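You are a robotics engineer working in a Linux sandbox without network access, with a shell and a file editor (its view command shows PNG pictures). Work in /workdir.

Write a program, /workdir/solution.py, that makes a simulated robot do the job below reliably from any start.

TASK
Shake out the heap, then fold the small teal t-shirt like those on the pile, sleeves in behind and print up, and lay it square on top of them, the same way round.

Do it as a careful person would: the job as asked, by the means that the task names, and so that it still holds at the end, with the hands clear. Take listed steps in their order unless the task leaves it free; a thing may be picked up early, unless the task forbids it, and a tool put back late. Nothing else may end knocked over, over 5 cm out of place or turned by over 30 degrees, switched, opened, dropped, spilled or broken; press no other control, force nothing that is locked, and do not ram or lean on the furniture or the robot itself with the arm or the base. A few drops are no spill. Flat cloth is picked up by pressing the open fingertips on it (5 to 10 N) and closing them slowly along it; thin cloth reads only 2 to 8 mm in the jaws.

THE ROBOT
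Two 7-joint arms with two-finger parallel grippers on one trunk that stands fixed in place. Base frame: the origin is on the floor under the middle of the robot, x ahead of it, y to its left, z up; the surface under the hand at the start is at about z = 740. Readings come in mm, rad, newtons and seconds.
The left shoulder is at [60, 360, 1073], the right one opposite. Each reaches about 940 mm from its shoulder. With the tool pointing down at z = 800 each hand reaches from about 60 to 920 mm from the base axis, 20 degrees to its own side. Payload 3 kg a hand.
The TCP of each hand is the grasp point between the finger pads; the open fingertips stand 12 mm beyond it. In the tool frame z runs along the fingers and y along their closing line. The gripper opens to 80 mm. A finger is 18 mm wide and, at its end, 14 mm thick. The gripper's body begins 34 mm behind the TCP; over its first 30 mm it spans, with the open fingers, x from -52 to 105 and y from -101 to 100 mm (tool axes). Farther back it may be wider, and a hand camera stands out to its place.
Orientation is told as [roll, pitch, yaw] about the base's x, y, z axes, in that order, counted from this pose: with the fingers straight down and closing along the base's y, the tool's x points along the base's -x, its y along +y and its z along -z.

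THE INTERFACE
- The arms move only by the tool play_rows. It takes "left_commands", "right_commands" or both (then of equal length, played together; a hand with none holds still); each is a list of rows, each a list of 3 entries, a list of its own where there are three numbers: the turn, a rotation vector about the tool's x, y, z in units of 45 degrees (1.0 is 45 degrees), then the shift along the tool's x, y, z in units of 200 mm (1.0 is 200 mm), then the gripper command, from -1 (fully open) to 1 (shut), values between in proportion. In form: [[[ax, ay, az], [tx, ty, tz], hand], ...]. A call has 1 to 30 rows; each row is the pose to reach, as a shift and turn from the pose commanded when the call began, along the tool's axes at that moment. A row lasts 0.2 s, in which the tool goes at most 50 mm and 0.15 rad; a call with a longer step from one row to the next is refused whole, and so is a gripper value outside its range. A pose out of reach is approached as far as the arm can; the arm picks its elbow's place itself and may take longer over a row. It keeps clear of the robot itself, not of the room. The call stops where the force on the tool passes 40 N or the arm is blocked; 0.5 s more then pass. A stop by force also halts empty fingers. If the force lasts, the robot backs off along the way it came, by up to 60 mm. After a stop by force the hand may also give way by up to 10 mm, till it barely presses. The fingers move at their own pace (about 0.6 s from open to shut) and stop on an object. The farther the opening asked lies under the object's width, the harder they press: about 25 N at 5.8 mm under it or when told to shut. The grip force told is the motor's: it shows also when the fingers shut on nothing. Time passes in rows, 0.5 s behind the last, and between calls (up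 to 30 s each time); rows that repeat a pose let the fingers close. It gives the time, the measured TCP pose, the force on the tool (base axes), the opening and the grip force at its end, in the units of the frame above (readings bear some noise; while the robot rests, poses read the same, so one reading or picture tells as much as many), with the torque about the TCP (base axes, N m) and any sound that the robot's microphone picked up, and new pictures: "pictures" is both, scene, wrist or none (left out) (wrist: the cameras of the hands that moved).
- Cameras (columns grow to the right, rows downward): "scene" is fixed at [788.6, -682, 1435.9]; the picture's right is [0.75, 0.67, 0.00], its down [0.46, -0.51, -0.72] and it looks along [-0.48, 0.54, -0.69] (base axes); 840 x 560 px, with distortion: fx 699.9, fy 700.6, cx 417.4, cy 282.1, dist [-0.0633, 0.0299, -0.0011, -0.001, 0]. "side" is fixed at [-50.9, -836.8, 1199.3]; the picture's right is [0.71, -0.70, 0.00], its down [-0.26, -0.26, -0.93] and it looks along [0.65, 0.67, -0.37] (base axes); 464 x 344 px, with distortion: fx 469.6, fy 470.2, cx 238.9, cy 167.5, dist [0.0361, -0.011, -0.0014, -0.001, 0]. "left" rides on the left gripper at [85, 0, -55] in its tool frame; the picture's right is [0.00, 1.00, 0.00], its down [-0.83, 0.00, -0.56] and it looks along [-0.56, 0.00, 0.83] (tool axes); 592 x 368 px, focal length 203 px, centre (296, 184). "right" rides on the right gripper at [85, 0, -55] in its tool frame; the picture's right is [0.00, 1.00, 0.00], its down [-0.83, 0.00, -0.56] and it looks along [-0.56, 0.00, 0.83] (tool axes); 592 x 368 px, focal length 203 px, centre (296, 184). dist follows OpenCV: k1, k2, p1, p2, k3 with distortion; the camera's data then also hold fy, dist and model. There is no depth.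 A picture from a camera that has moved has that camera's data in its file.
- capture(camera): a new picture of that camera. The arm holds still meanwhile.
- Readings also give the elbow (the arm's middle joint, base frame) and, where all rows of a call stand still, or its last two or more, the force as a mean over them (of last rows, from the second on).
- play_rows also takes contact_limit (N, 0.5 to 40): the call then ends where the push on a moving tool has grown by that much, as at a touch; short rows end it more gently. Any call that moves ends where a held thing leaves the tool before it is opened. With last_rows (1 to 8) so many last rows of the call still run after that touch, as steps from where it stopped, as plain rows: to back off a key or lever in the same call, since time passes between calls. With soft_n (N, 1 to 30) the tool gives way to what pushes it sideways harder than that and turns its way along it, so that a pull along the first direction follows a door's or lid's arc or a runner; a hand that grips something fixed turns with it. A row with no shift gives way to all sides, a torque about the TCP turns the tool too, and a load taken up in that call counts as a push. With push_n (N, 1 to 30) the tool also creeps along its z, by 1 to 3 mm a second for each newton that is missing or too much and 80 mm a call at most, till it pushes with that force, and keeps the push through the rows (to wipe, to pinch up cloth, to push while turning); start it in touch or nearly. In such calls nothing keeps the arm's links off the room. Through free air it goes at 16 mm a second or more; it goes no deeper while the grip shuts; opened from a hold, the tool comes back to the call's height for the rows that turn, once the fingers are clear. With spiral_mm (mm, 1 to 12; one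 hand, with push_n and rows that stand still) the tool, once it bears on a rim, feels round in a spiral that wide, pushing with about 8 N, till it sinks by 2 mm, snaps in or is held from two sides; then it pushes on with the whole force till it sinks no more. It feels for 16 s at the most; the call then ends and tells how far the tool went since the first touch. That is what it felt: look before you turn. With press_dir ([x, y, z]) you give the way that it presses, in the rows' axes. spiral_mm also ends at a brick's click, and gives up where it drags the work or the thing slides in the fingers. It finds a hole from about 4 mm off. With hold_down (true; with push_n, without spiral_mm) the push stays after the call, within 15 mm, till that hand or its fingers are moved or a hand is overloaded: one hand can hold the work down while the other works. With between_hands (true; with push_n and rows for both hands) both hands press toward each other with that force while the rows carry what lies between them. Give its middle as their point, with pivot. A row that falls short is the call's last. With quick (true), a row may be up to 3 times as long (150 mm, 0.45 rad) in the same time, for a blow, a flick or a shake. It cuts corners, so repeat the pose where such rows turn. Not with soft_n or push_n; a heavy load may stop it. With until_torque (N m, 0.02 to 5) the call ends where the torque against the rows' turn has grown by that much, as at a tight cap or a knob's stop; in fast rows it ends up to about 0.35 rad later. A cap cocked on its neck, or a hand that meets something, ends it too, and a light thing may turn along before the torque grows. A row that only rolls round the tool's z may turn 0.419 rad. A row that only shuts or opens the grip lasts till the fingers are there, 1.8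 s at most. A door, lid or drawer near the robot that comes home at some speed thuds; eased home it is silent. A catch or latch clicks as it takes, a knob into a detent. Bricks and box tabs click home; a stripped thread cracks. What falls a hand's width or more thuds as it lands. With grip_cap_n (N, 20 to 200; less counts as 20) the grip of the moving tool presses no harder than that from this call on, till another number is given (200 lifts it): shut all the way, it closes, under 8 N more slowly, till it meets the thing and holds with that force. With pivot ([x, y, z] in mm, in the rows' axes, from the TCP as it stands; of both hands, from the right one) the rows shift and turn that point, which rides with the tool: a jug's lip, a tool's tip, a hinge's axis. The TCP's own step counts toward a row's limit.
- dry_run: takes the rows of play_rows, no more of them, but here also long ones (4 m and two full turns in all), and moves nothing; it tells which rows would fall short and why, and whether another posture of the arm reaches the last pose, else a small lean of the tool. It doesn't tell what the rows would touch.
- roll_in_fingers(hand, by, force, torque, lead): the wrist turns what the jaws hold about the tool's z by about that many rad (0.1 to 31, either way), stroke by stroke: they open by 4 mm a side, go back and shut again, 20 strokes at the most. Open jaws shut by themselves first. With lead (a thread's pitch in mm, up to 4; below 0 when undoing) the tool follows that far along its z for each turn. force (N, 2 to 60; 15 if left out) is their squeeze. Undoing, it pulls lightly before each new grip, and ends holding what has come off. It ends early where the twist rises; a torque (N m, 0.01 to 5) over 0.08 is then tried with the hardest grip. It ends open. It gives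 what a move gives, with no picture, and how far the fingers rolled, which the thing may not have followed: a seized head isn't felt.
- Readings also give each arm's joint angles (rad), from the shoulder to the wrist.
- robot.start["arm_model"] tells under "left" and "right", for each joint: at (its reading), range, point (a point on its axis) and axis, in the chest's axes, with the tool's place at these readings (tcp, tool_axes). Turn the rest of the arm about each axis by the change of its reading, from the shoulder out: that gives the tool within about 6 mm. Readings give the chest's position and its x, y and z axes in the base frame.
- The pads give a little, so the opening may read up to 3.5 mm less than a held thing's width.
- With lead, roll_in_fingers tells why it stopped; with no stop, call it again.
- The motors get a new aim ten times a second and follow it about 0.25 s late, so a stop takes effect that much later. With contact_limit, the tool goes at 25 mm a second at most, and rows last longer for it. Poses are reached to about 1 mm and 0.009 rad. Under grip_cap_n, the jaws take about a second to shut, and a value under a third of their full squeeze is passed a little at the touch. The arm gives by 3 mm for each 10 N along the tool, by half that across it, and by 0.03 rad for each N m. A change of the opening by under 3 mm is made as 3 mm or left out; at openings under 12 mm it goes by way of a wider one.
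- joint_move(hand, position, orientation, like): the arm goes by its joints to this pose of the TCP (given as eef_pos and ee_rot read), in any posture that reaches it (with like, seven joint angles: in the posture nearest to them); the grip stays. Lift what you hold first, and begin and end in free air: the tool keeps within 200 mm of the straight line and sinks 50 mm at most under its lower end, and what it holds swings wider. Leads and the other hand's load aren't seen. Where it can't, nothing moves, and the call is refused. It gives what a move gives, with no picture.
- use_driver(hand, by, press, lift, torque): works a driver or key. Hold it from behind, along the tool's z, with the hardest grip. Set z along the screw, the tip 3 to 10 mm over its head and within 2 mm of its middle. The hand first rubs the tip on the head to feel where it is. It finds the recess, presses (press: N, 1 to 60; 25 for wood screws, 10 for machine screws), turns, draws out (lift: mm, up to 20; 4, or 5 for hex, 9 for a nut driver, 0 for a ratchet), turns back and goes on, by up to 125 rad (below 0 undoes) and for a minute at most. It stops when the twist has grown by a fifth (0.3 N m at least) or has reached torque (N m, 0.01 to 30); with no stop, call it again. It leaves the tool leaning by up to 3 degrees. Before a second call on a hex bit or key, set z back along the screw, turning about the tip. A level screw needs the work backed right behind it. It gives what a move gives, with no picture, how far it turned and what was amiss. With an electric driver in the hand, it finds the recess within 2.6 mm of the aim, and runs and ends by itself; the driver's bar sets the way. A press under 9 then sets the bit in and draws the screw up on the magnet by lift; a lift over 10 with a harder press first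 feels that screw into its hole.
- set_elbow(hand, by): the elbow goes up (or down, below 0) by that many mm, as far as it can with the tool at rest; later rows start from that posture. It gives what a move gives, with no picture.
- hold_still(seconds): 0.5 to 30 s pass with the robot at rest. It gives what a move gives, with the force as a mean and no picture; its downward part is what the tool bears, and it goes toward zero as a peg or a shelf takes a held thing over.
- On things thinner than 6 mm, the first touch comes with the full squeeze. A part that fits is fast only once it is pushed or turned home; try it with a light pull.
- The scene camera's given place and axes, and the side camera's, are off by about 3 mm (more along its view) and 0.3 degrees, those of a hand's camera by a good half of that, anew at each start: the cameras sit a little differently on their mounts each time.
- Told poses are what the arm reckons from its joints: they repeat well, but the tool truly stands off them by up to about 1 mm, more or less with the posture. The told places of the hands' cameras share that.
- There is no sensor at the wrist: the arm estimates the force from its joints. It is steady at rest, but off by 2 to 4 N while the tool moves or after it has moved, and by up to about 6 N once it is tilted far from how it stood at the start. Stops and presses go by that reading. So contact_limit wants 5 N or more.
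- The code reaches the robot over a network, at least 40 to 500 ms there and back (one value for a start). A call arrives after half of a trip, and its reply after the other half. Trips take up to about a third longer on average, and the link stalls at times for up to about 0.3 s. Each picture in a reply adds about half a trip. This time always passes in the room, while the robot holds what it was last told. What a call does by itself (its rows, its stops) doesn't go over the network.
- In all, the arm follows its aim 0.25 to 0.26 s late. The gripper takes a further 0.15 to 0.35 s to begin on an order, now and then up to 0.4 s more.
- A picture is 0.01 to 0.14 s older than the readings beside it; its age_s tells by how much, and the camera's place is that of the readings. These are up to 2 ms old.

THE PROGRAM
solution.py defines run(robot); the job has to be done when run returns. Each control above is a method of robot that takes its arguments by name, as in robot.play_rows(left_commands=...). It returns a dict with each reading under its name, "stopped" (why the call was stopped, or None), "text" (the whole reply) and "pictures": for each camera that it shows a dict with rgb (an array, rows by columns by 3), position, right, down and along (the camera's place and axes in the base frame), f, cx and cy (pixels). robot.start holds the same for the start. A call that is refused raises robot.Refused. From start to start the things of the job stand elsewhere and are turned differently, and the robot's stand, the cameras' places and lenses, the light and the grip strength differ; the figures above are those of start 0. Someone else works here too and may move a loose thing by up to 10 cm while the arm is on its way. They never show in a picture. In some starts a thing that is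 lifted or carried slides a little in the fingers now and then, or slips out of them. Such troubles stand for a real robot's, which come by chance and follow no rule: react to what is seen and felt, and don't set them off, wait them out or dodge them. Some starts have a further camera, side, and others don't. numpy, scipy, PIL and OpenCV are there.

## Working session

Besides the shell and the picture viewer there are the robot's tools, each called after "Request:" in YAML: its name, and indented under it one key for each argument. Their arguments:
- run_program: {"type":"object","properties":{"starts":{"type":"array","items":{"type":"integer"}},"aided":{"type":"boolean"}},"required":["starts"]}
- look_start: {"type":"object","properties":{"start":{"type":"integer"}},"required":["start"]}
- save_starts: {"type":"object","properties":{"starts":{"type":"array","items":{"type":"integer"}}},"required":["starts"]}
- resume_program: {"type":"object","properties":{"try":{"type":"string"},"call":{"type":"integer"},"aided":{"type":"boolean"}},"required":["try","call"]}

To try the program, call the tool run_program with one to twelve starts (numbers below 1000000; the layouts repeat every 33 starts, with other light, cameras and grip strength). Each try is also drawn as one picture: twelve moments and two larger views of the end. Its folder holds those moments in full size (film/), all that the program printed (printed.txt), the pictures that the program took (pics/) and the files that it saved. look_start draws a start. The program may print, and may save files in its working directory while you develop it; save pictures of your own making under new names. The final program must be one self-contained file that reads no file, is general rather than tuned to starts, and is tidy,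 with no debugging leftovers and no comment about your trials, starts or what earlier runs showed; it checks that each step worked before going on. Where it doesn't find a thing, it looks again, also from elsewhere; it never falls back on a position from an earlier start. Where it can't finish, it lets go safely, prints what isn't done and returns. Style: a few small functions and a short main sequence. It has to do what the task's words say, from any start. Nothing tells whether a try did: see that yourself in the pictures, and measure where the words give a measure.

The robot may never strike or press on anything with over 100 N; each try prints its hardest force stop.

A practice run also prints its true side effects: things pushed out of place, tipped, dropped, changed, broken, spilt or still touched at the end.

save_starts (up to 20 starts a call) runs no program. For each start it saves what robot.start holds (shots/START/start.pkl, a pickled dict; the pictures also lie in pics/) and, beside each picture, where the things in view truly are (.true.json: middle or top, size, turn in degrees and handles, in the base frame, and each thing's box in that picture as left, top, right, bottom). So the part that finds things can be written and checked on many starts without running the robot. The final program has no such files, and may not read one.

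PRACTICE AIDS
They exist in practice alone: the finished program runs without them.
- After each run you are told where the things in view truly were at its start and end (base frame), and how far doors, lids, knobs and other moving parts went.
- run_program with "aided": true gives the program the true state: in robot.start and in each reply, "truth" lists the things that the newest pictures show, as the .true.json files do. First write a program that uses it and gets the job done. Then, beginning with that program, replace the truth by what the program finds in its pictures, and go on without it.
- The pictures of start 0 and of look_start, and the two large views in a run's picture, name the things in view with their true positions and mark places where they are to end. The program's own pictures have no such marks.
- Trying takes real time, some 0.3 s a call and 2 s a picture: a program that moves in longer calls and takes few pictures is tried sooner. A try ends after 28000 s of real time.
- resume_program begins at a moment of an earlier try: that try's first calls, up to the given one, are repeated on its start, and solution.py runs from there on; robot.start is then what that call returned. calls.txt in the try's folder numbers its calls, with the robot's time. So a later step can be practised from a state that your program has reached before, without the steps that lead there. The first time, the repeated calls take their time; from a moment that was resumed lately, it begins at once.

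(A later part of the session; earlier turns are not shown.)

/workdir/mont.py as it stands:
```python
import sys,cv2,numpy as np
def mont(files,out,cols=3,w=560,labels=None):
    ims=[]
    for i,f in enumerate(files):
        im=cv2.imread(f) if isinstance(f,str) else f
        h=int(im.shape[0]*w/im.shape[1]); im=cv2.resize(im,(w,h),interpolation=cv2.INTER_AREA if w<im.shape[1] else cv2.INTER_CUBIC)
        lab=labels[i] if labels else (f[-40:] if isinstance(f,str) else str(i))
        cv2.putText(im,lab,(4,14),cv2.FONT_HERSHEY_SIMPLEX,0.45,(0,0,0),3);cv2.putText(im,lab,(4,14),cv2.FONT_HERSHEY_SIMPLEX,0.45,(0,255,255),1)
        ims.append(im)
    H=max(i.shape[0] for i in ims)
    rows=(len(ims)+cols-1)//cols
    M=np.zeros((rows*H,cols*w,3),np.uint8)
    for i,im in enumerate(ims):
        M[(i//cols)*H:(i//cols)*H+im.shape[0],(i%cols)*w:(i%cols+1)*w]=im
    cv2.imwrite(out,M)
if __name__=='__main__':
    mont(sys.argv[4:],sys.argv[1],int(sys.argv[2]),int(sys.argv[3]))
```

View /workdir/tmp/a.png

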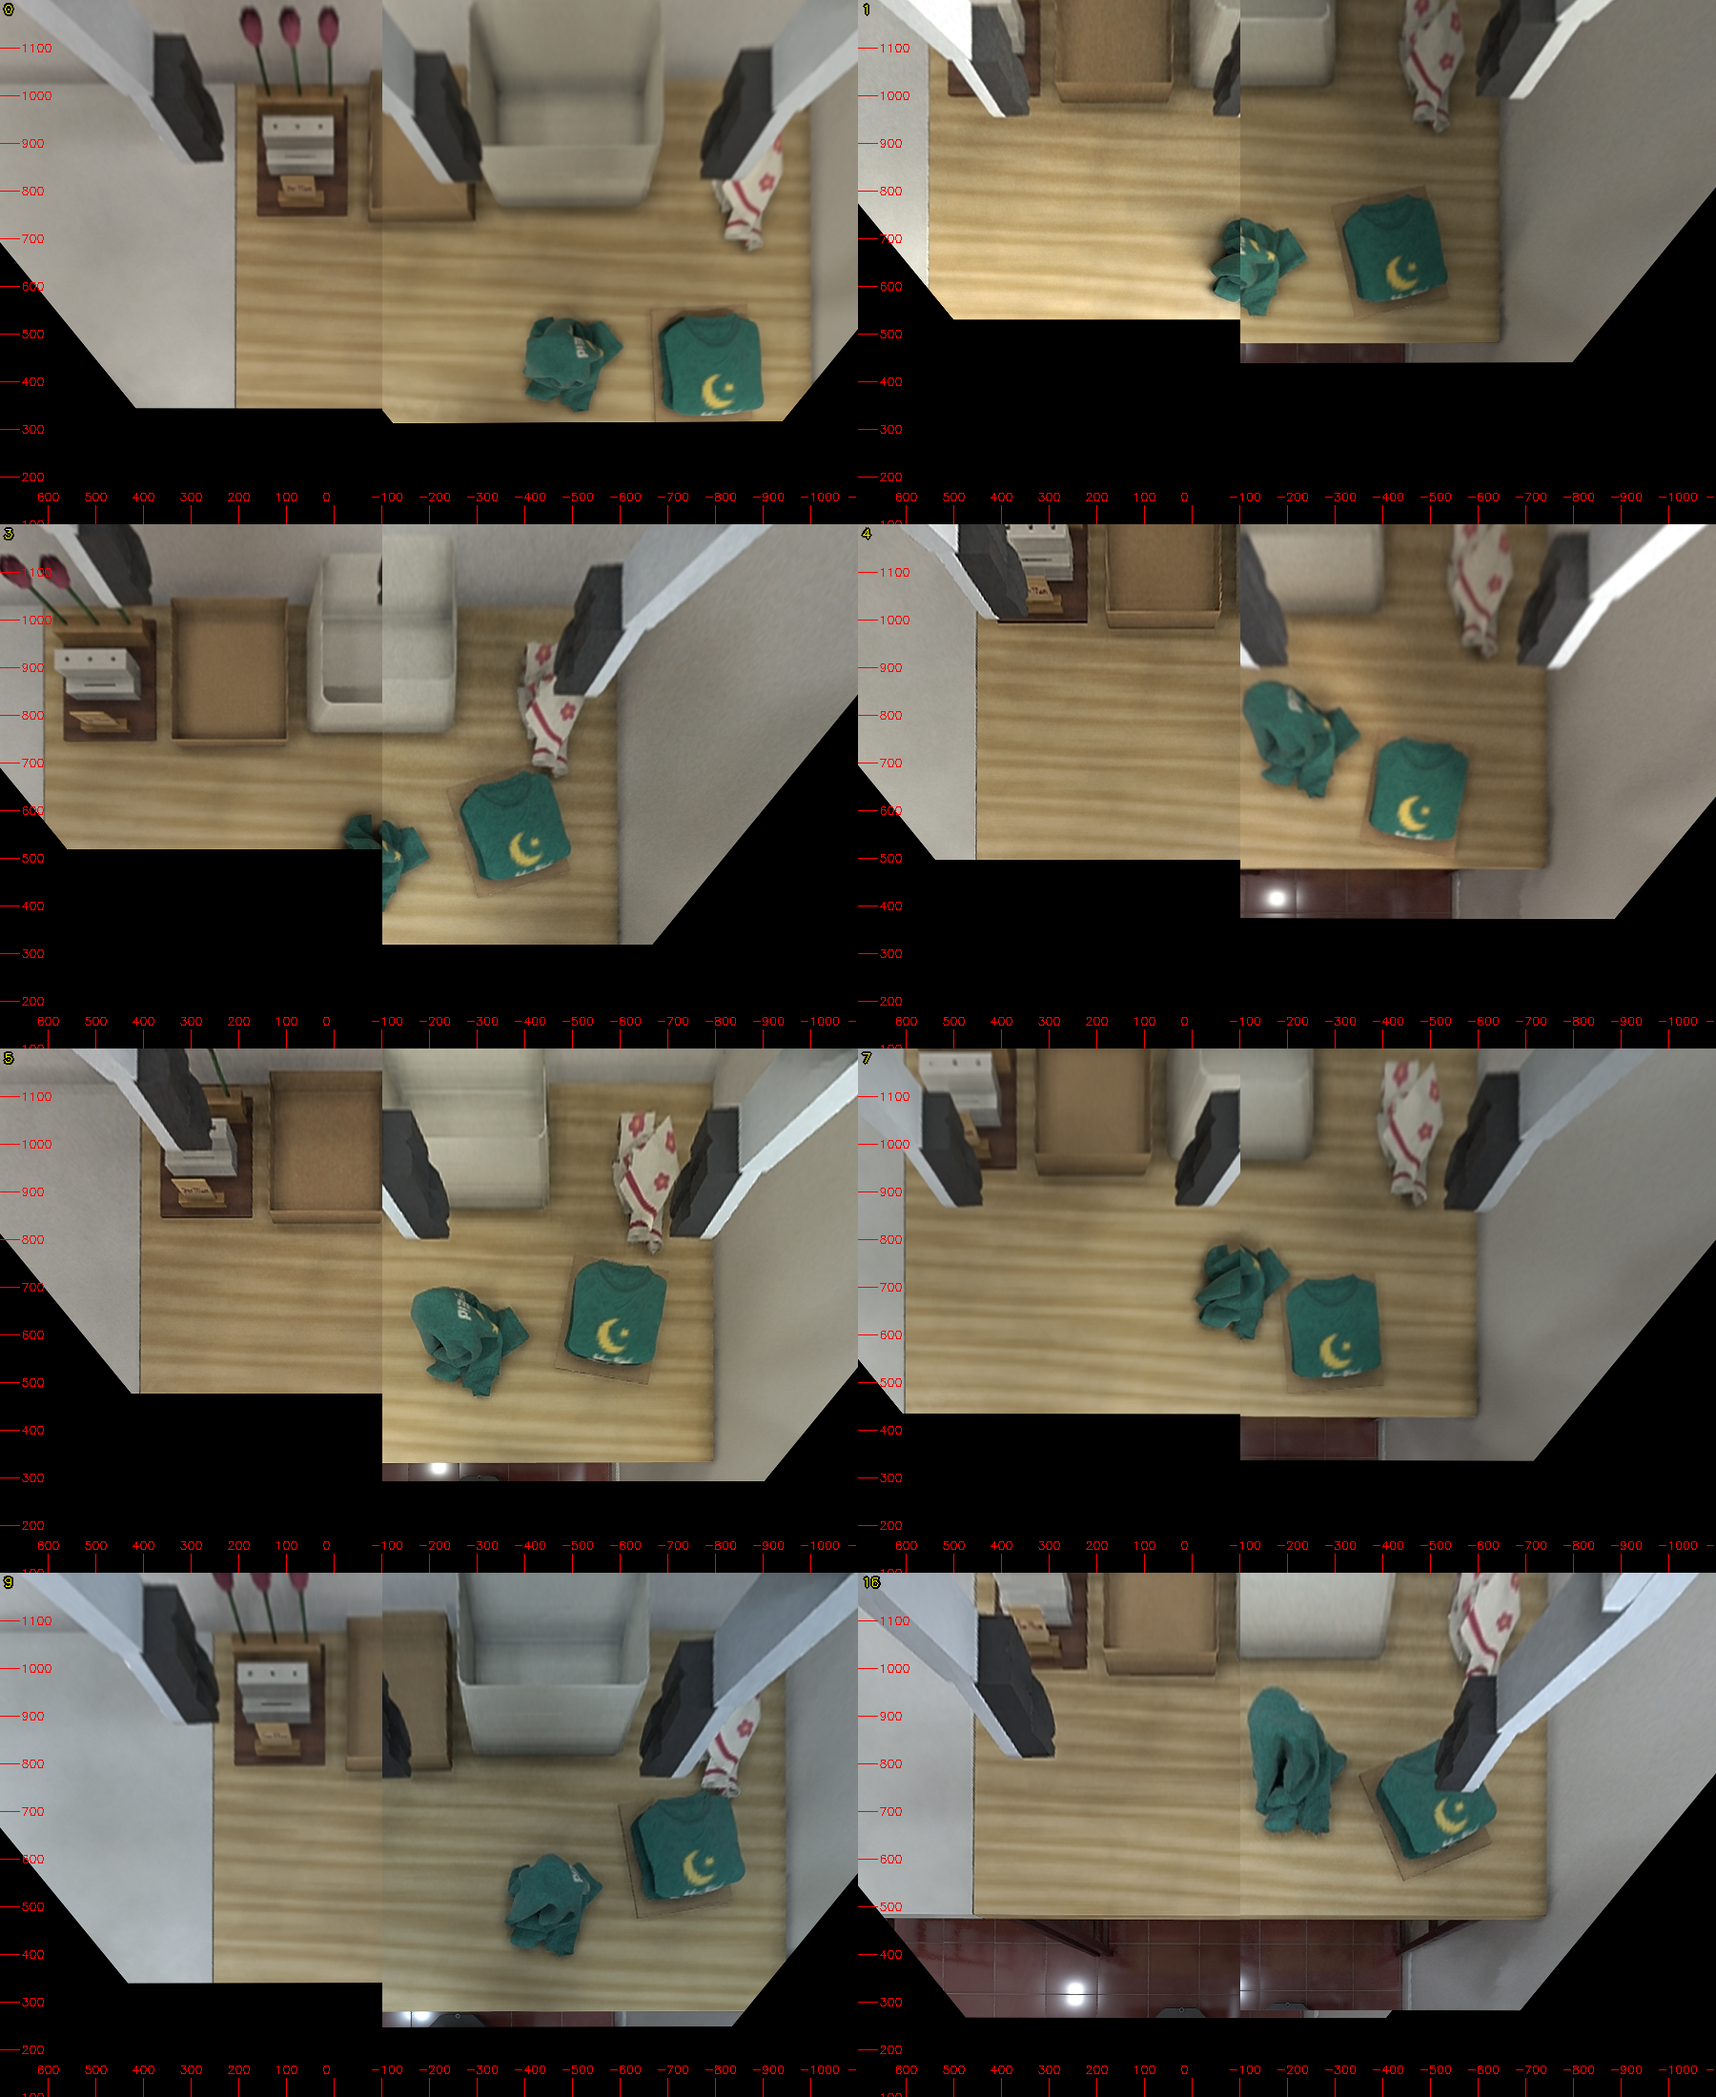

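```bash
cd /workdir; cat > lib0.py <<'E'
import numpy as np, cv2, pickle, time
from scipy.spatial.transform import Rotation as Rot
R0=np.diag([-1.,1.,-1.])
HANDS=('left','right')
def rot(roll=0,pitch=0,yaw=0):
    return Rot.from_euler('xyz',[roll,pitch,yaw]).as_matrix()@R0
def rpy(R): return Rot.from_matrix(R@R0).as_euler('xyz')
def gcmd(w): return float(np.clip(1-w/40,-1,1))
class Arms:
    def __init__(s,robot):
        s.r=robot; s.last=robot.start; s.p={}; s.R={}; s.g={}
        for h in HANDS:
            s.sync(h); w=robot.start[h+'_gripper_width']; s.g[h]=gcmd(w) if w>15 else 1.0
        s.n=0
    def sync(s,h):
        s.p[h]=np.array(s.last[h+'_eef_pos'],float); s.R[h]=rot(*s.last[h+'_ee_rot'])
    def play(s,paths,**kw):
        """paths: hand -> list of (p,R,g)"""
        n=max(len(v) for v in paths.values())
        paths={h:v+[v[-1]]*(n-len(v)) for h,v in paths.items()}
        pics=kw.pop('pictures',None)
        for i in range(0,n,30):
            a={}
            for h,v in paths.items():
                a[h+'_commands']=[[(Rot.from_matrix(s.R[h].T@R).as_rotvec()/(np.pi/4)).tolist(),(s.R[h].T@(np.asarray(p)-s.p[h])/200).tolist(),float(g)] for p,R,g in v[i:i+30]]
            if pics and i+30>=n: a['pictures']=pics
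            s.last=s.r.play_rows(**a,**kw)
            for h,v in paths.items():
                p,R,g=v[i:i+30][-1]; s.p[h]=np.array(p,float); s.R[h]=R; s.g[h]=g
                if s.last['stopped'] or 'push_n' in kw: s.sync(h)
            if s.last['stopped']:
                print('stopped:',s.last['stopped']); break
        return s.last
    def move(s,step=45,rstep=0.14,hold=0,**kw):
        t={h:kw.pop(h) for h in HANDS if h in kw}
        n=1; T={}
        for h,v in t.items():
            p,R,g=(list(v)+[None,None])[:3]
            p=s.p[h] if p is None else np.array(p,float); R=s.R[h] if R is None else R; g=s.g[h] if g is None else g
            rv=Rot.from_matrix(s.R[h].T@R).as_rotvec(); T[h]=(p,rv,g)
            n=max(n,int(np.ceil(np.linalg.norm(p-s.p[h])/step)),int(np.ceil(np.linalg.norm(rv)/rstep)))
        paths={h:[(s.p[h]+(p-s.p[h])*k/n,s.R[h]@Rot.from_rotvec(rv*k/n).as_matrix(),g) for k in list(range(1,n+1))+[n]*hold] for h,(p,rv,g) in T.items()}
        return s.play(paths,**kw)
    def snap(s,*cams,tag=''):
        out={}
        for c in cams:
            r=s.r.capture(camera=c); out[c]=r['pictures'][c]
            if r.get('truth'): show_truth(r)
        return out
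    def rep(s,tag=''):
        l=s.last
        print(tag,'t',l['t'],*[f"| {h[0]} {l[h+'_eef_pos']} w{l[h+'_gripper_width']} F{l[h+'_contact_force']}" for h in HANDS])
def shirt(r):
    t=r.get('truth')
    if isinstance(t,dict): t=t.get('things')
    for x in t or []:
        if x['name'].startswith('small'): return x
def show_truth(r):
    x=shirt(r)
    if x: print('   truth',{k:v for k,v in x.items() if k not in('name','box','corners')})
E
cat > exp.py <<'E'
def run(robot):
    import os
    print(os.getcwd(), os.path.exists('/workdir/lib0.py'), os.cpu_count())
    A=Arms(robot); t0=time.time()
    print(robot.start['truth'])
    c=np.array(shirt(robot.start)['centre'])
    A.move(left=([500,300,1100],rot()),right=([c[0],c[1],1000],rot(0,0.596,0)))
    A.rep(); print(time.time()-t0)
    A.snap('right')
    print(A.last['text'])
    A.move(right=([c[0]-120,c[1],900],rot(0,0.0,0)),pictures='wrist')
    A.move(right=([c[0]-30,c[1]+70,900],rot(0,0.596,0)),pictures='wrist')
    A.move(right=([c[0]-30,c[1]-70,900],rot(0,0.596,0)),pictures='wrist')
    A.move(right=([560,-363,900],rot(0,0.596,0)),pictures='wrist')
    A.rep(); print(time.time()-t0)
E
cat lib0.py exp.py > solution.py
```

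```text
(no output)
```

Request:
run_program:
  starts: [3]
  aided: true

```text
start 3: the program ran to its end; ended at 11 s after 6 calls; force stops 0; side effects: none; picture: runs/004_start3/film.png
truly, at the start (base frame, mm): small teal t-shirt middle [492.0, -82.0, 774.0], its own corners (two of the hem, then the upper outer ends) [[594.0, -73.0, 743.0], [504.0, -48.0, 741.0], [441.0, 4.0, 744.0], [503.0, -183.0, 741.0]], the middle of its top edge [391.0, -100.0, 751.0], 23% lying open; folded teal t-shirt middle [557.0, -368.0, 774.0], turned -72.0 degrees; folded teal t-shirt middle [560.0, -358.0, 754.0], turned -75.0 degrees; shirt board middle [560.0, -363.0, 742.0], turned -73.0 degrees; gift tray middle [872.0, 215.0, 755.0], turned -90.0 degrees; wooden greeting tag middle [774.0, 465.0, 769.0], turned -90.0 degrees; cream basket middle [882.0, -95.0, 785.0], turned -90.0 degrees
truly, at the end (base frame, mm): small teal t-shirt middle [492.0, -82.0, 774.0], its own corners (two of the hem, then the upper outer ends) [[594.0, -73.0, 743.0], [504.0, -48.0, 741.0], [441.0, 4.0, 744.0], [503.0, -183.0, 741.0]], the middle of its top edge [391.0, -100.0, 751.0], 23% lying open; folded teal t-shirt middle [557.0, -368.0, 774.0], turned -72.0 degrees; folded teal t-shirt middle [560.0, -358.0, 754.0], turned -75.0 degrees; shirt board middle [560.0, -363.0, 742.0], turned -73.0 degrees; flowered tea towel middle [804.0, -440.0, 761.0], its own corners [[924.0, -444.0, 741.0], [842.0, -389.0, 741.0], [688.0, -489.0, 741.0], [772.0, -387.0, 768.0]], 17% lying open; cream basket middle [882.0, -95.0, 785.0], turned -90.0 degrees
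[492.0, -82.0, 774.0], 'corners': [[389.0, -105.0, 743.0], [501.0, -201.0, 748.0], [590.0, -39.0, 749.0], [450.0, 13.0, 755.0]], 'top_z': 856.0, 'own_corners': [[594.0, -73.0, 743.0], [504.0, -48.0, 741.0], [441.0, 4.0, 744.0], [503.0, -183.0, 741.0]], 'lies_open': 0.23, 'neck': [391.0, -100.0, 751.0]}, {'name': 'folded teal t-shirt', 'centre': [557.0, -368.0, 774.0], 'size': [180.0, 199.0, 20.0], 'yaw': -72.0, 'tilt': 0, 'foot_top_z': [764.0, 785.0]}, {'name': 'folded teal t-shirt', 'centre': [560.0, -358.0, 754.0], 'size': [180.0, 199.0, 20.0], 'yaw': -75.0, 'tilt': 0, 'foot_top_z': [741.0, 766.0]}, {'name': 'shirt board', 'centre': [560.0, -363.0, 742.0], 'size': [200.0, 240.0, 4.0], 'yaw': -73.0, 'tilt': 0, 'foot_top_z': [740.0, 744.0]}, {'name': 'gift tray', 'centre': [872.0, 215.0, 755.0], 'size': [225.0, 275.0, 30.0], 'yaw': -90.0, 'tilt': 0, 'foot_top_z': [740.0, 770.0]}, {'name': 'wooden greeting tag', 'centre': [774.0, 465.0, 769.0], 'size': [60.0, 3.0, 46.0], 'yaw': -90.0, 'tilt': 0, 'foot_top_z': [746.0, 792.0]}, {'name': 'cream basket', 'centre': [882.0, -95.0, 785.0], 'size': [310.0, 240.0, 90.0], 'yaw': -90.0, 'tilt': 0, 'foot_top_z': [740.0, 830.0]}]
 t 2.0 | l [499.5, 300.0, 1099.5] w80.1 F[-1.3, -1.8, -1.8] | r [491.4, -81.4, 999.4] w80.1 F[1.2, -2.3, 0.2]
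4.185128450393677
   truth {'centre': [492.0, -82.0, 774.0], 'top_z': 856.0, 'own_corners': [[594.0, -73.0, 743.0], [504.0, -48.0, 741.0], [441.0, 4.0, 744.0], [503.0, -183.0, 741.0]], 'lies_open': 0.23, 'neck': [391.0, -100.0, 751.0]}
t: 2.0
left_eef_pos: [499.5, 300.0, 1099.5]
left_ee_rot: [0.0, -0.002, 0.002]
left_contact_force: [-1.3, -1.8, -1.8]
left_torque: [0.37, 0.03, 0.14]
left_gripper_width: 80.1
left_gripper_force: 0.1
left_joint angles: [0.126, -0.337, 0.01, 2.356, 0.003, 1.121, 0.134]
left_elbow: [33.0, 363.1, 1398.9]
right_eef_pos: [491.4, -81.4, 999.4]
right_ee_rot: [-0.003, 0.594, 0.001]
right_contact_force: [1.2, -2.3, 0.2]
right_torque: [0.08, 0.02, 0.06]
right_gripper_width: 80.1
right_gripper_force: 0.1
right_joint angles: [0.269, 0.298, 0.223, 1.845, 0.204, 1.539, 0.436]
right_elbow: [219.0, -297.0, 1350.9]
left joints allow a turn about the tool's z of: [4.538, -2.094]
right joints allow a turn about the tool's z of: [1.571, -4.189]
chest position: [0.1, 0.1, 1073.1]
chest axes: [[1.0, 0.0004, 0.0], [-0.0004, 1.0, 0.0], [0.0, 0.0, 1.0]]
 t 10.3 | l [499.5, 299.9, 1099.9] w80.1 F[-2.0, 0.1, 0.2] | r [559.3, -363.0, 900.3] w80.1 F[-0.2, -0.3, 1.1]
20.672493934631348
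```

```bash
cd /workdir; ls runs/004_start3 runs/004_start3/*/; head -c 300 runs/004_start3/printed.txt; cat runs/004_start3/calls.txt; python3 mont.py tmp/a.png 2 888 $(ls runs/004_start3/pics/00[1-9]*right.png | tail -4)
```

```text
runs/004_start3:
calls.txt
film
film.png
pics
printed.txt
solution.py

runs/004_start3/film/:
00_0s.png
01_0s.png
02_0s.png
03_6s.png
04_6s.png
05_6s.png
06_6s.png
07_6s.png
08_6s.png
09_11s.png
10_11s.png
11_11s.png

runs/004_start3/pics/:
000_left.json
000_left.png
000_right.json
000_right.png
000_scene.json
000_scene.png
000_side.json
000_side.png
002_right.json
002_right.png
003_right.json
003_right.png
004_right.json
004_right.png
006_right.json
006_right.png
007_right.json
007_right.png
/workdir/runs/004_start3 True 2
[{'name': 'small teal t-shirt', 'centre': [492.0, -82.0, 774.0], 'corners': [[389.0, -105.0, 743.0], [501.0, -201.0, 748.0], [590.0, -39.0, 749.0], [450.0, 13.0, 755.0]], 'top_z': 856.0, 'own_corners': [[594.0, -73.0, 743.0], [504.0, -48.0, 741.0], [441.0, 4.0, 744.0]1 2.0 s play_rows
2 2.3 s capture
3 4.4 s play_rows
4 6.3 s play_rows
5 8.2 s play_rows
6 10.3 s play_rows
```

View /workdir/tmp/a.png

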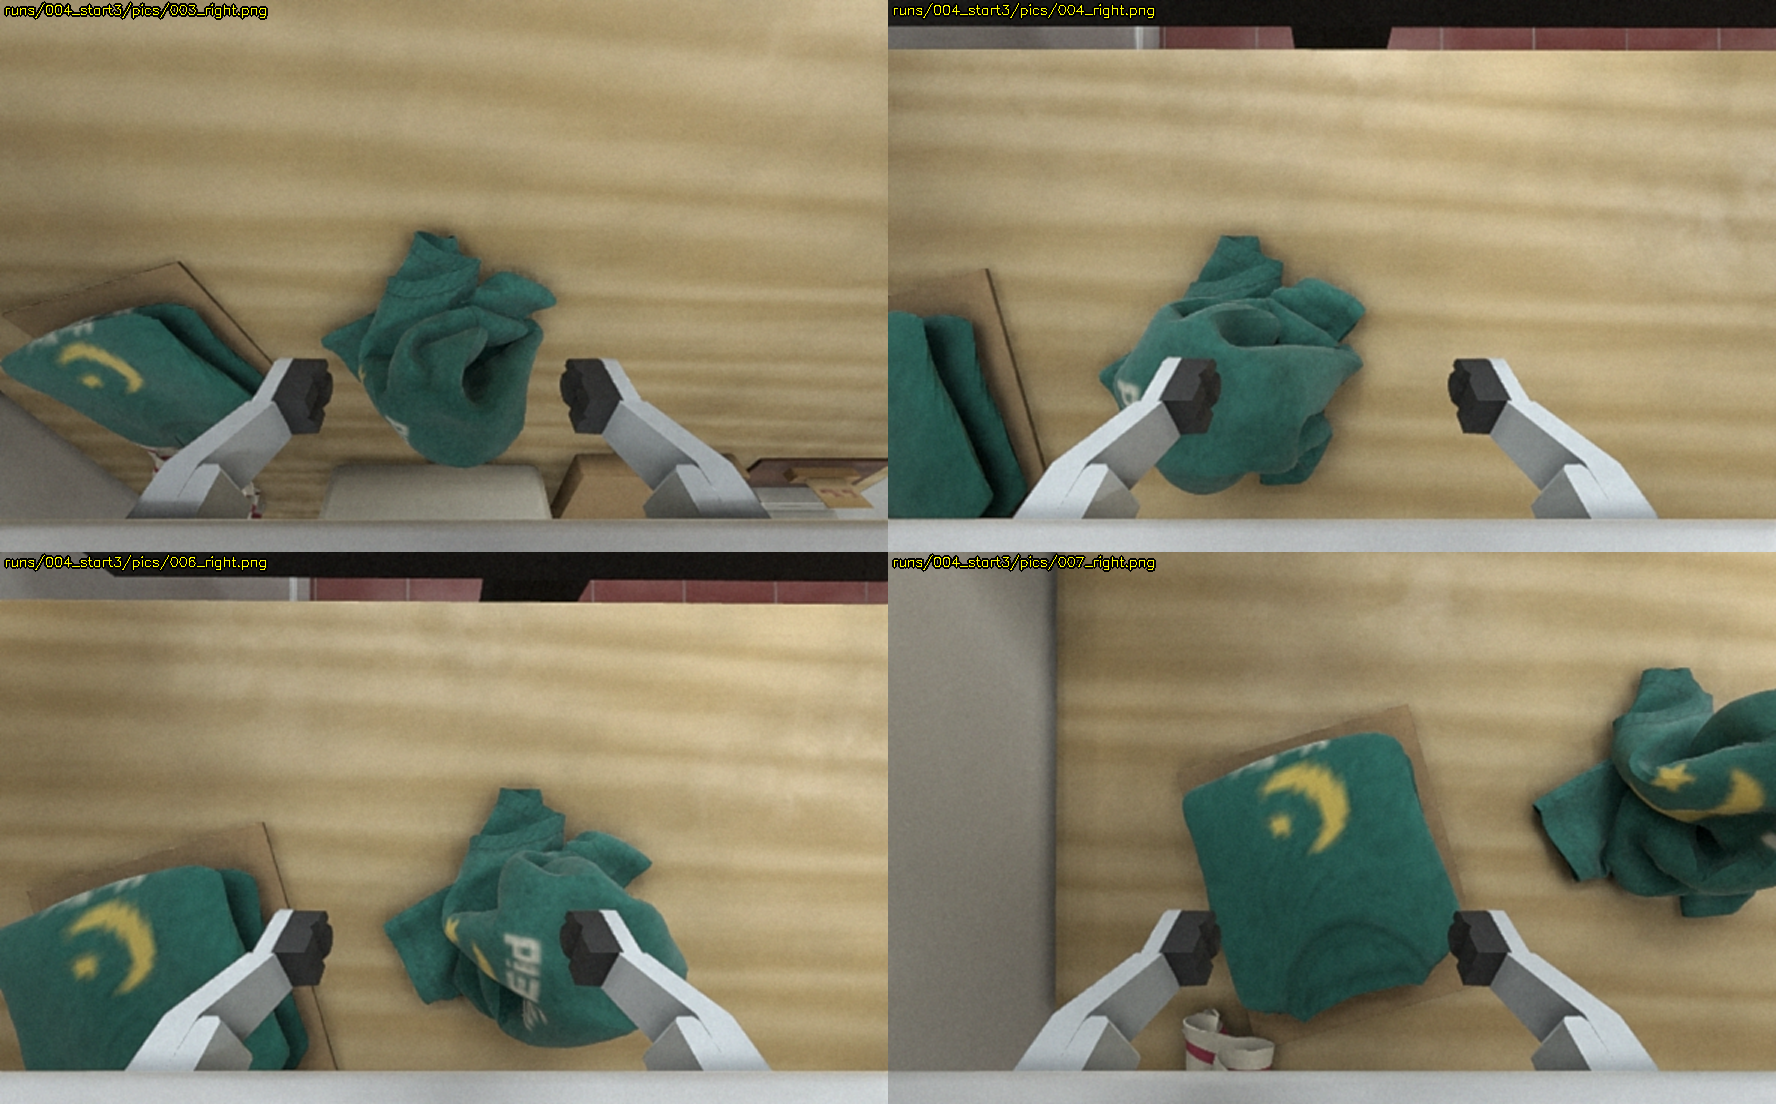

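```bash
cd /workdir; cat >> lib0.py <<'E'
def pinch(A,t,w=40,z=752,force=7,n=6):
    """t: hand -> (xy,R)"""
    A.move(**{h:([p[0],p[1],z+60],R,gcmd(w)) for h,(p,R) in t.items()})
    A.move(step=25,**{h:([p[0],p[1],z+4],R) for h,(p,R) in t.items()}); A.rep('down')
    A.play({h:[(A.p[h],A.R[h],gcmd(w))]*4+[(A.p[h],A.R[h],gcmd(w*(1-k/n))) for k in range(1,n+1)]+[(A.p[h],A.R[h],1)]*2 for h in t},push_n=force); A.rep('pinch')
E
cat > exp.py <<'E'
def run(robot):
    A=Arms(robot); t0=time.time()
    s=shirt(robot.start); oc=np.array(s['own_corners'])[:,:2]; c=np.array(s['centre'])[:2]
    L=oc[2]+np.array([12,-18]); Rr=oc[3]+np.array([15,20])
    RL=rot(0,0,-np.pi/2); RR=rot(0,0,np.pi/2)
    A.move(left=([*L,950],RL),right=([*Rr,950],RR),pictures='both'); A.rep()
    pinch(A,{'left':(L,RL),'right':(Rr,RR)},w=36,z=756)
    A.snap('scene','left','right')
    A.move(left=([*L,900],),right=([*Rr,900],),step=30); A.rep()
    A.snap('scene','side')
    A.move(left=([450,200,1200],),right=([450,-160,1200],),step=30); A.rep()
    A.snap('scene','side','left','right')
    print(time.time()-t0)
E
cat lib0.py exp.py > solution.py
```

```text
(no output)
```

Request:
run_program:
  starts: [3]
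  aided: true

```text
start 3: the program ran to its end; ended at 27 s after 15 calls; force stops 0; side effects: eid tee is still touched; picture: runs/005_start3/film.png
truly, at the start (base frame, mm): small teal t-shirt middle [492.0, -82.0, 774.0], its own corners (two of the hem, then the upper outer ends) [[594.0, -73.0, 743.0], [504.0, -48.0, 741.0], [441.0, 4.0, 744.0], [503.0, -183.0, 741.0]], the middle of its top edge [391.0, -100.0, 751.0], 23% lying open; folded teal t-shirt middle [557.0, -368.0, 774.0], turned -72.0 degrees; folded teal t-shirt middle [560.0, -358.0, 754.0], turned -75.0 degrees; shirt board middle [560.0, -363.0, 742.0], turned -73.0 degrees; gift tray middle [872.0, 215.0, 755.0], turned -90.0 degrees; wooden greeting tag middle [774.0, 465.0, 769.0], turned -90.0 degrees; cream basket middle [882.0, -95.0, 785.0], turned -90.0 degrees
truly, at the end (base frame, mm): small teal t-shirt middle [454.0, 9.0, 1083.0], its own corners (two of the hem, then the upper outer ends) [[465.0, -138.0, 925.0], [454.0, 125.0, 910.0], [450.0, 217.0, 1178.0], [449.0, -178.0, 1182.0]], the middle of its top edge [403.0, 23.0, 1073.0], 24% lying open
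-0.4] | r [517.7, -162.7, 949.0] w80.1 F[0.2, -1.4, 0.9]
down t 6.8 | l [452.9, -14.4, 761.0] w35.8 F[-0.9, -1.7, 0.0] | r [517.7, -163.3, 760.1] w36.1 F[1.3, -0.3, 0.2]
pinch t 16.8 | l [454.1, -14.5, 758.6] w5.9 F[-0.4, 0.0, 6.9] | r [518.8, -163.1, 755.9] w3.4 F[0.4, -1.9, 7.0]
   truth {'centre': [489.0, -82.0, 765.0], 'top_z': 827.0, 'own_corners': [[594.0, -72.0, 743.0], [497.0, -46.0, 741.0], [454.0, 4.0, 741.0], [518.0, -182.0, 741.0]], 'lies_open': 0.22, 'neck': [390.0, -105.0, 751.0]}
   truth {'centre': [489.0, -82.0, 765.0], 'top_z': 827.0, 'own_corners': [[594.0, -72.0, 743.0], [497.0, -46.0, 741.0], [454.0, 4.0, 741.0], [518.0, -182.0, 741.0]], 'lies_open': 0.22, 'neck': [390.0, -105.0, 751.0]}
   truth {'centre': [489.0, -82.0, 765.0], 'top_z': 827.0, 'own_corners': [[594.0, -72.0, 743.0], [497.0, -46.0, 741.0], [454.0, 4.0, 741.0], [518.0, -182.0, 741.0]], 'lies_open': 0.22, 'neck': [390.0, -105.0, 751.0]}
 t 20.2 | l [453.2, -13.6, 897.2] w3.6 F[1.1, -2.5, -2.3] | r [517.4, -163.0, 896.9] w3.4 F[0.2, -0.3, -0.1]
   truth {'centre': [498.0, -77.0, 803.0], 'top_z': 900.0, 'own_corners': [[596.0, -70.0, 743.0], [497.0, -42.0, 742.0], [450.0, 4.0, 878.0], [517.0, -182.0, 882.0]], 'lies_open': 0.23, 'neck': [409.0, -106.0, 742.0]}
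   truth {'centre': [498.0, -76.0, 803.0], 'top_z': 900.0, 'own_corners': [[596.0, -70.0, 743.0], [497.0, -42.0, 742.0], [450.0, 4.0, 878.0], [517.0, -182.0, 882.0]], 'lies_open': 0.23, 'neck': [409.0, -106.0, 742.0]}
 t 24.5 | l [451.8, 199.8, 1197.6] w3.6 F[-0.4, -1.3, -1.3] | r [450.0, -158.9, 1197.6] w3.4 F[0.8, -1.3, 0.7]
   truth {'centre': [455.0, 10.0, 1083.0], 'top_z': 1200.0, 'own_corners': [[464.0, -139.0, 925.0], [455.0, 125.0, 910.0], [450.0, 217.0, 1178.0], [449.0, -178.0, 1182.0]], 'lies_open': 0.24, 'neck': [403.0, 24.0, 1073.0]}
   truth {'centre': [454.0, 9.0, 1083.0], 'top_z': 1200.0, 'own_corners': [[462.0, -139.0, 925.0], [451.0, 125.0, 910.0], [450.0, 217.0, 1178.0], [449.0, -178.0, 1182.0]], 'lies_open': 0.24, 'neck': [403.0, 23.0, 1073.0]}
   truth {'centre': [454.0, 9.0, 1083.0], 'top_z': 1200.0, 'own_corners': [[467.0, -138.0, 925.0], [456.0, 124.0, 910.0], [450.0, 217.0, 1178.0], [449.0, -178.0, 1182.0]], 'lies_open': 0.24, 'neck': [403.0, 23.0, 1073.0]}
   truth {'centre': [454.0, 9.0, 1083.0], 'top_z': 1200.0, 'own_corners': [[465.0, -138.0, 925.0], [454.0, 125.0, 910.0], [450.0, 217.0, 1178.0], [449.0, -178.0, 1182.0]], 'lies_open': 0.24, 'neck': [403.0, 23.0, 1073.0]}
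194.77026987075806
```

```bash
cd /workdir; ls runs/005_start3/pics/*.png;  python3 mont.py tmp/a.png 3 600 $(ls runs/005_start3/pics/*.png | tail -9)
```

```text
runs/005_start3/pics/000_left.png
runs/005_start3/pics/000_right.png
runs/005_start3/pics/000_scene.png
runs/005_start3/pics/000_side.png
runs/005_start3/pics/001_left.png
runs/005_start3/pics/001_right.png
runs/005_start3/pics/001_scene.png
runs/005_start3/pics/006_scene.png
runs/005_start3/pics/007_left.png
runs/005_start3/pics/008_right.png
runs/005_start3/pics/010_scene.png
runs/005_start3/pics/011_side.png
runs/005_start3/pics/013_scene.png
runs/005_start3/pics/014_side.png
runs/005_start3/pics/015_left.png
runs/005_start3/pics/016_right.png
```

View /workdir/tmp/a.png

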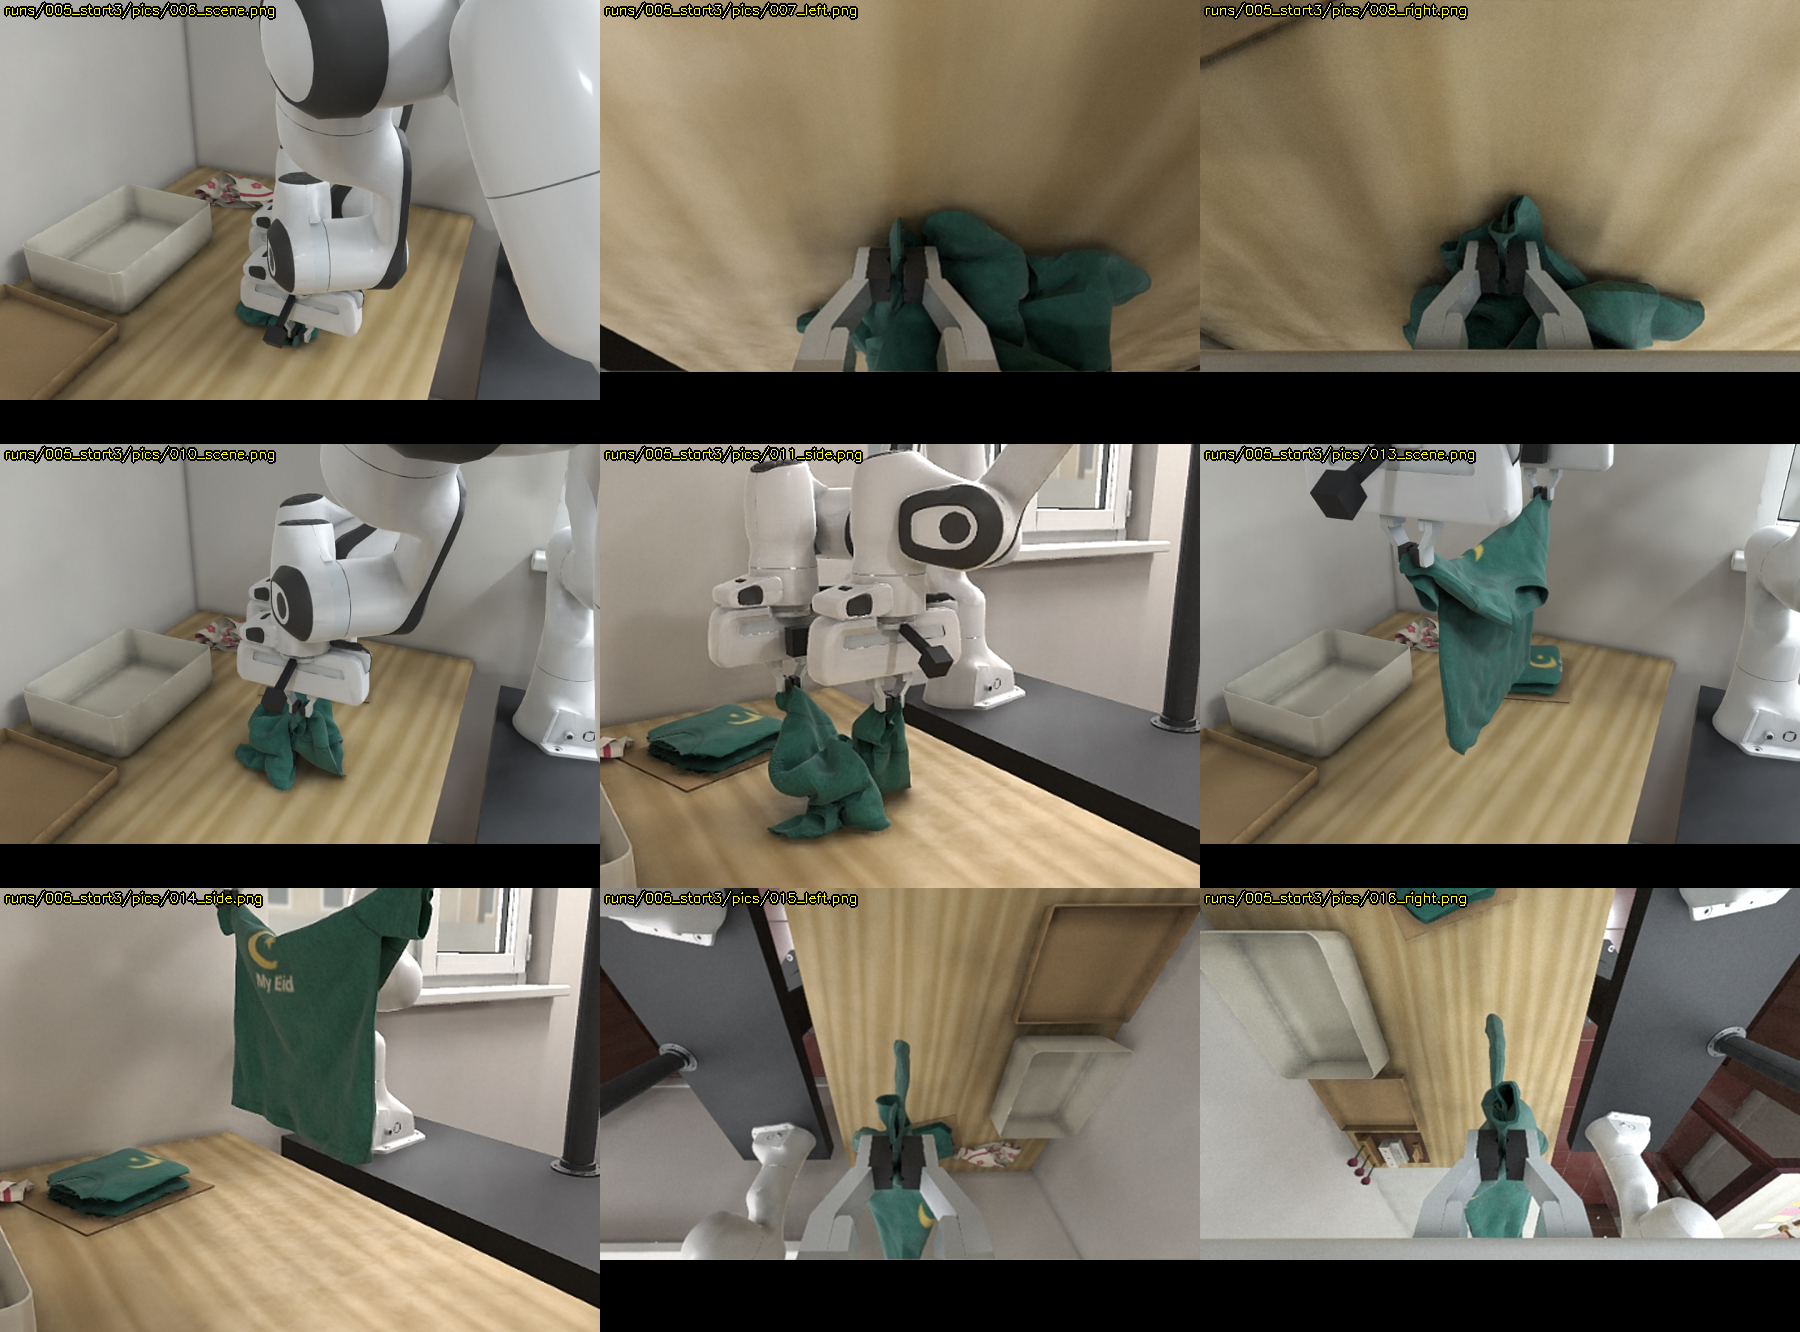

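```bash
cd /workdir; cat > exp.py <<'E'
def T(A,tag=''):
    A.rep(tag); show_truth(A.last); print('   real',round(time.time()-A.t0))
def run(robot):
    A=Arms(robot); A.t0=time.time()
    RL=rot(0,0,-np.pi/2); RR=rot(0,0,np.pi/2)
    for d in (195,205):
        A.move(left=([330,60+d,1150],RL),right=([330,60-d,1150],RR),step=40,hold=2); A.snap('side'); T(A,f'd{d}')
    # shake
    pl,pr=A.p['left'].copy(),A.p['right'].copy()
    seq=[(0,90),(0,90),(0,-20),(0,-20),(0,90),(0,90),(0,-20),(0,-20),(0,0)]
    A.play({'left':[(pl+[a,0,b],RL,1) for a,b in seq],'right':[(pr+[a,0,b],RR,1) for a,b in seq]},quick=True); A.snap('side'); T(A,'shaken')
    A.move(left=([250,260,1060],RL),right=([250,-140,1060],RR),step=40,hold=2); A.snap('side'); T(A,'')
    A.move(left=([620,260,765],RL),right=([620,-140,765],RR),step=35,hold=1); A.snap('side'); T(A,'')
    A.move(left=(None,None,gcmd(40)),right=(None,None,gcmd(40)),hold=1)
    A.move(left=([620,280,860],RL),right=([620,-160,860],RR),step=45); 
    A.move(left=([560,100,1080],rot(0,0.4,0),-1),right=([520,-330,1050],rot(),-1),step=45); A.snap('left','side'); T(A,'')
E
cat lib0.py exp.py > solution.py
```

```text
(no output)
```

Request:
resume_program:
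  try: "005_start3"
  call: 15
  aided: true

```text
start 3: the program ran to its end; ended at 50 s after 15 calls; force stops 0; side effects: none; picture: runs/006_start3/film.png
truly, at the start (base frame, mm): small teal t-shirt middle [492.0, -82.0, 774.0], its own corners (two of the hem, then the upper outer ends) [[594.0, -73.0, 743.0], [504.0, -48.0, 741.0], [441.0, 4.0, 744.0], [503.0, -183.0, 741.0]], the middle of its top edge [391.0, -100.0, 751.0], 23% lying open; folded teal t-shirt middle [557.0, -368.0, 774.0], turned -72.0 degrees; folded teal t-shirt middle [560.0, -358.0, 754.0], turned -75.0 degrees; shirt board middle [560.0, -363.0, 742.0], turned -73.0 degrees; gift tray middle [872.0, 215.0, 755.0], turned -90.0 degrees; wooden greeting tag middle [774.0, 465.0, 769.0], turned -90.0 degrees; cream basket middle [882.0, -95.0, 785.0], turned -90.0 degrees
truly, at the end (base frame, mm): small teal t-shirt middle [541.0, 50.0, 746.0], its own corners (two of the hem, then the upper outer ends) [[379.0, -101.0, 742.0], [362.0, 173.0, 747.0], [609.0, 278.0, 748.0], [610.0, -156.0, 746.0]], the middle of its top edge [528.0, 61.0, 746.0], 71% lying open; folded teal t-shirt middle [557.0, -368.0, 774.0], turned -72.0 degrees; folded teal t-shirt middle [560.0, -358.0, 754.0], turned -75.0 degrees; shirt board middle [560.0, -363.0, 742.0], turned -73.0 degrees; flowered tea towel middle [804.0, -440.0, 761.0], its own corners [[924.0, -444.0, 741.0], [842.0, -389.0, 741.0], [688.0, -489.0, 741.0], [772.0, -387.0, 768.0]], 17% lying open
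5.0, 62.0, 1049.0]}
   real 30
   truth {'centre': [331.0, 50.0, 1054.0], 'top_z': 1154.0, 'own_corners': [[338.0, -92.0, 885.0], [329.0, 167.0, 877.0], [328.0, 282.0, 1131.0], [329.0, -164.0, 1134.0]], 'lies_open': 0.15, 'neck': [314.0, 61.0, 1049.0]}
shaken t 33.8 | l [330.3, 264.8, 1151.3] w3.6 F[-1.0, -2.7, -3.0] | r [329.7, -144.8, 1149.3] w3.4 F[0.3, -0.7, 0.0]
   truth {'centre': [331.0, 50.0, 1054.0], 'top_z': 1154.0, 'own_corners': [[338.0, -92.0, 885.0], [332.0, 167.0, 877.0], [328.0, 282.0, 1132.0], [329.0, -164.0, 1134.0]], 'lies_open': 0.16, 'neck': [313.0, 61.0, 1049.0]}
   real 52
   truth {'centre': [253.0, 49.0, 960.0], 'top_z': 1064.0, 'own_corners': [[267.0, -95.0, 792.0], [257.0, 167.0, 782.0], [247.0, 277.0, 1042.0], [250.0, -160.0, 1044.0]], 'lies_open': 0.16, 'neck': [238.0, 61.0, 952.0]}
 t 36.3 | l [249.9, 260.1, 1061.2] w3.6 F[-0.5, -1.6, -1.8] | r [250.4, -140.5, 1059.1] w3.4 F[1.1, 0.4, 0.4]
   truth {'centre': [254.0, 49.0, 960.0], 'top_z': 1064.0, 'own_corners': [[273.0, -94.0, 792.0], [266.0, 167.0, 782.0], [247.0, 277.0, 1042.0], [250.0, -160.0, 1044.0]], 'lies_open': 0.19, 'neck': [236.0, 61.0, 952.0]}
   real 69
   truth {'centre': [540.0, 49.0, 746.0], 'top_z': 768.0, 'own_corners': [[378.0, -101.0, 742.0], [363.0, 173.0, 747.0], [615.0, 278.0, 745.0], [621.0, -160.0, 751.0]], 'lies_open': 0.68, 'neck': [528.0, 60.0, 746.0]}
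 t 40.8 | l [617.7, 260.9, 764.0] w3.6 F[-1.4, -2.3, -0.6] | r [621.6, -141.0, 765.3] w3.4 F[-0.2, -0.4, 0.7]
   truth {'centre': [540.0, 49.0, 746.0], 'top_z': 768.0, 'own_corners': [[377.0, -101.0, 742.0], [362.0, 173.0, 747.0], [615.0, 278.0, 745.0], [621.0, -160.0, 751.0]], 'lies_open': 0.68, 'neck': [528.0, 60.0, 746.0]}
   real 98
   truth {'centre': [541.0, 50.0, 746.0], 'top_z': 763.0, 'own_corners': [[379.0, -101.0, 742.0], [362.0, 173.0, 747.0], [609.0, 278.0, 748.0], [610.0, -156.0, 746.0]], 'lies_open': 0.71, 'neck': [528.0, 61.0, 746.0]}
   truth {'centre': [541.0, 50.0, 746.0], 'top_z': 763.0, 'own_corners': [[379.0, -101.0, 742.0], [362.0, 173.0, 747.0], [609.0, 278.0, 748.0], [610.0, -156.0, 746.0]], 'lies_open': 0.71, 'neck': [528.0, 61.0, 746.0]}
 t 48.9 | l [560.2, 100.6, 1078.7] w79.8 F[-0.5, -0.5, -1.1] | r [520.0, -330.2, 1050.2] w79.5 F[0.2, 0.0, -0.1]
   truth {'centre': [541.0, 50.0, 746.0], 'top_z': 763.0, 'own_corners': [[379.0, -101.0, 742.0], [362.0, 173.0, 747.0], [609.0, 278.0, 748.0], [610.0, -156.0, 746.0]], 'lies_open': 0.71, 'neck': [528.0, 61.0, 746.0]}
   real 120
```

```bash
cd /workdir; head -8 runs/006_start3/printed.txt | cut -c1-260;  python3 mont.py tmp/a.png 3 500 $(ls runs/006_start3/pics/*.png | tail -7 | grep -v '^$' | sed -n '2p;3p;4p;5p;6p;7p')
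```

```text
   truth {'centre': [334.0, 49.0, 1046.0], 'top_z': 1153.0, 'own_corners': [[350.0, -95.0, 879.0], [339.0, 164.0, 869.0], [328.0, 273.0, 1131.0], [329.0, -154.0, 1134.0]], 'lies_open': 0.17, 'neck': [315.0, 62.0, 1036.0]}
d195 t 28.6 | l [330.1, 254.8, 1150.5] w3.6 F[1.0, -0.7, -0.9] | r [329.7, -135.0, 1149.3] w3.4 F[0.1, -0.8, -0.9]
   truth {'centre': [335.0, 49.0, 1046.0], 'top_z': 1153.0, 'own_corners': [[356.0, -94.0, 880.0], [350.0, 164.0, 869.0], [328.0, 273.0, 1131.0], [329.0, -155.0, 1134.0]], 'lies_open': 0.2, 'neck': [310.0, 62.0, 1037.0]}
   real 17
   truth {'centre': [332.0, 50.0, 1055.0], 'top_z': 1153.0, 'own_corners': [[341.0, -90.0, 886.0], [332.0, 165.0, 879.0], [327.0, 282.0, 1131.0], [329.0, -164.0, 1134.0]], 'lies_open': 0.15, 'neck': [316.0, 62.0, 1049.0]}
d205 t 30.6 | l [330.0, 264.8, 1150.8] w3.6 F[-0.8, -1.5, -0.4] | r [329.3, -144.6, 1148.9] w3.4 F[-0.6, 0.6, -0.6]
   truth {'centre': [331.0, 50.0, 1055.0], 'top_z': 1153.0, 'own_corners': [[340.0, -90.0, 886.0], [331.0, 165.0, 879.0], [327.0, 282.0, 1131.0], [329.0, -164.0, 1134.0]], 'lies_open': 0.15, 'neck': [315.0, 62.0, 1049.0]}
   real 30
```

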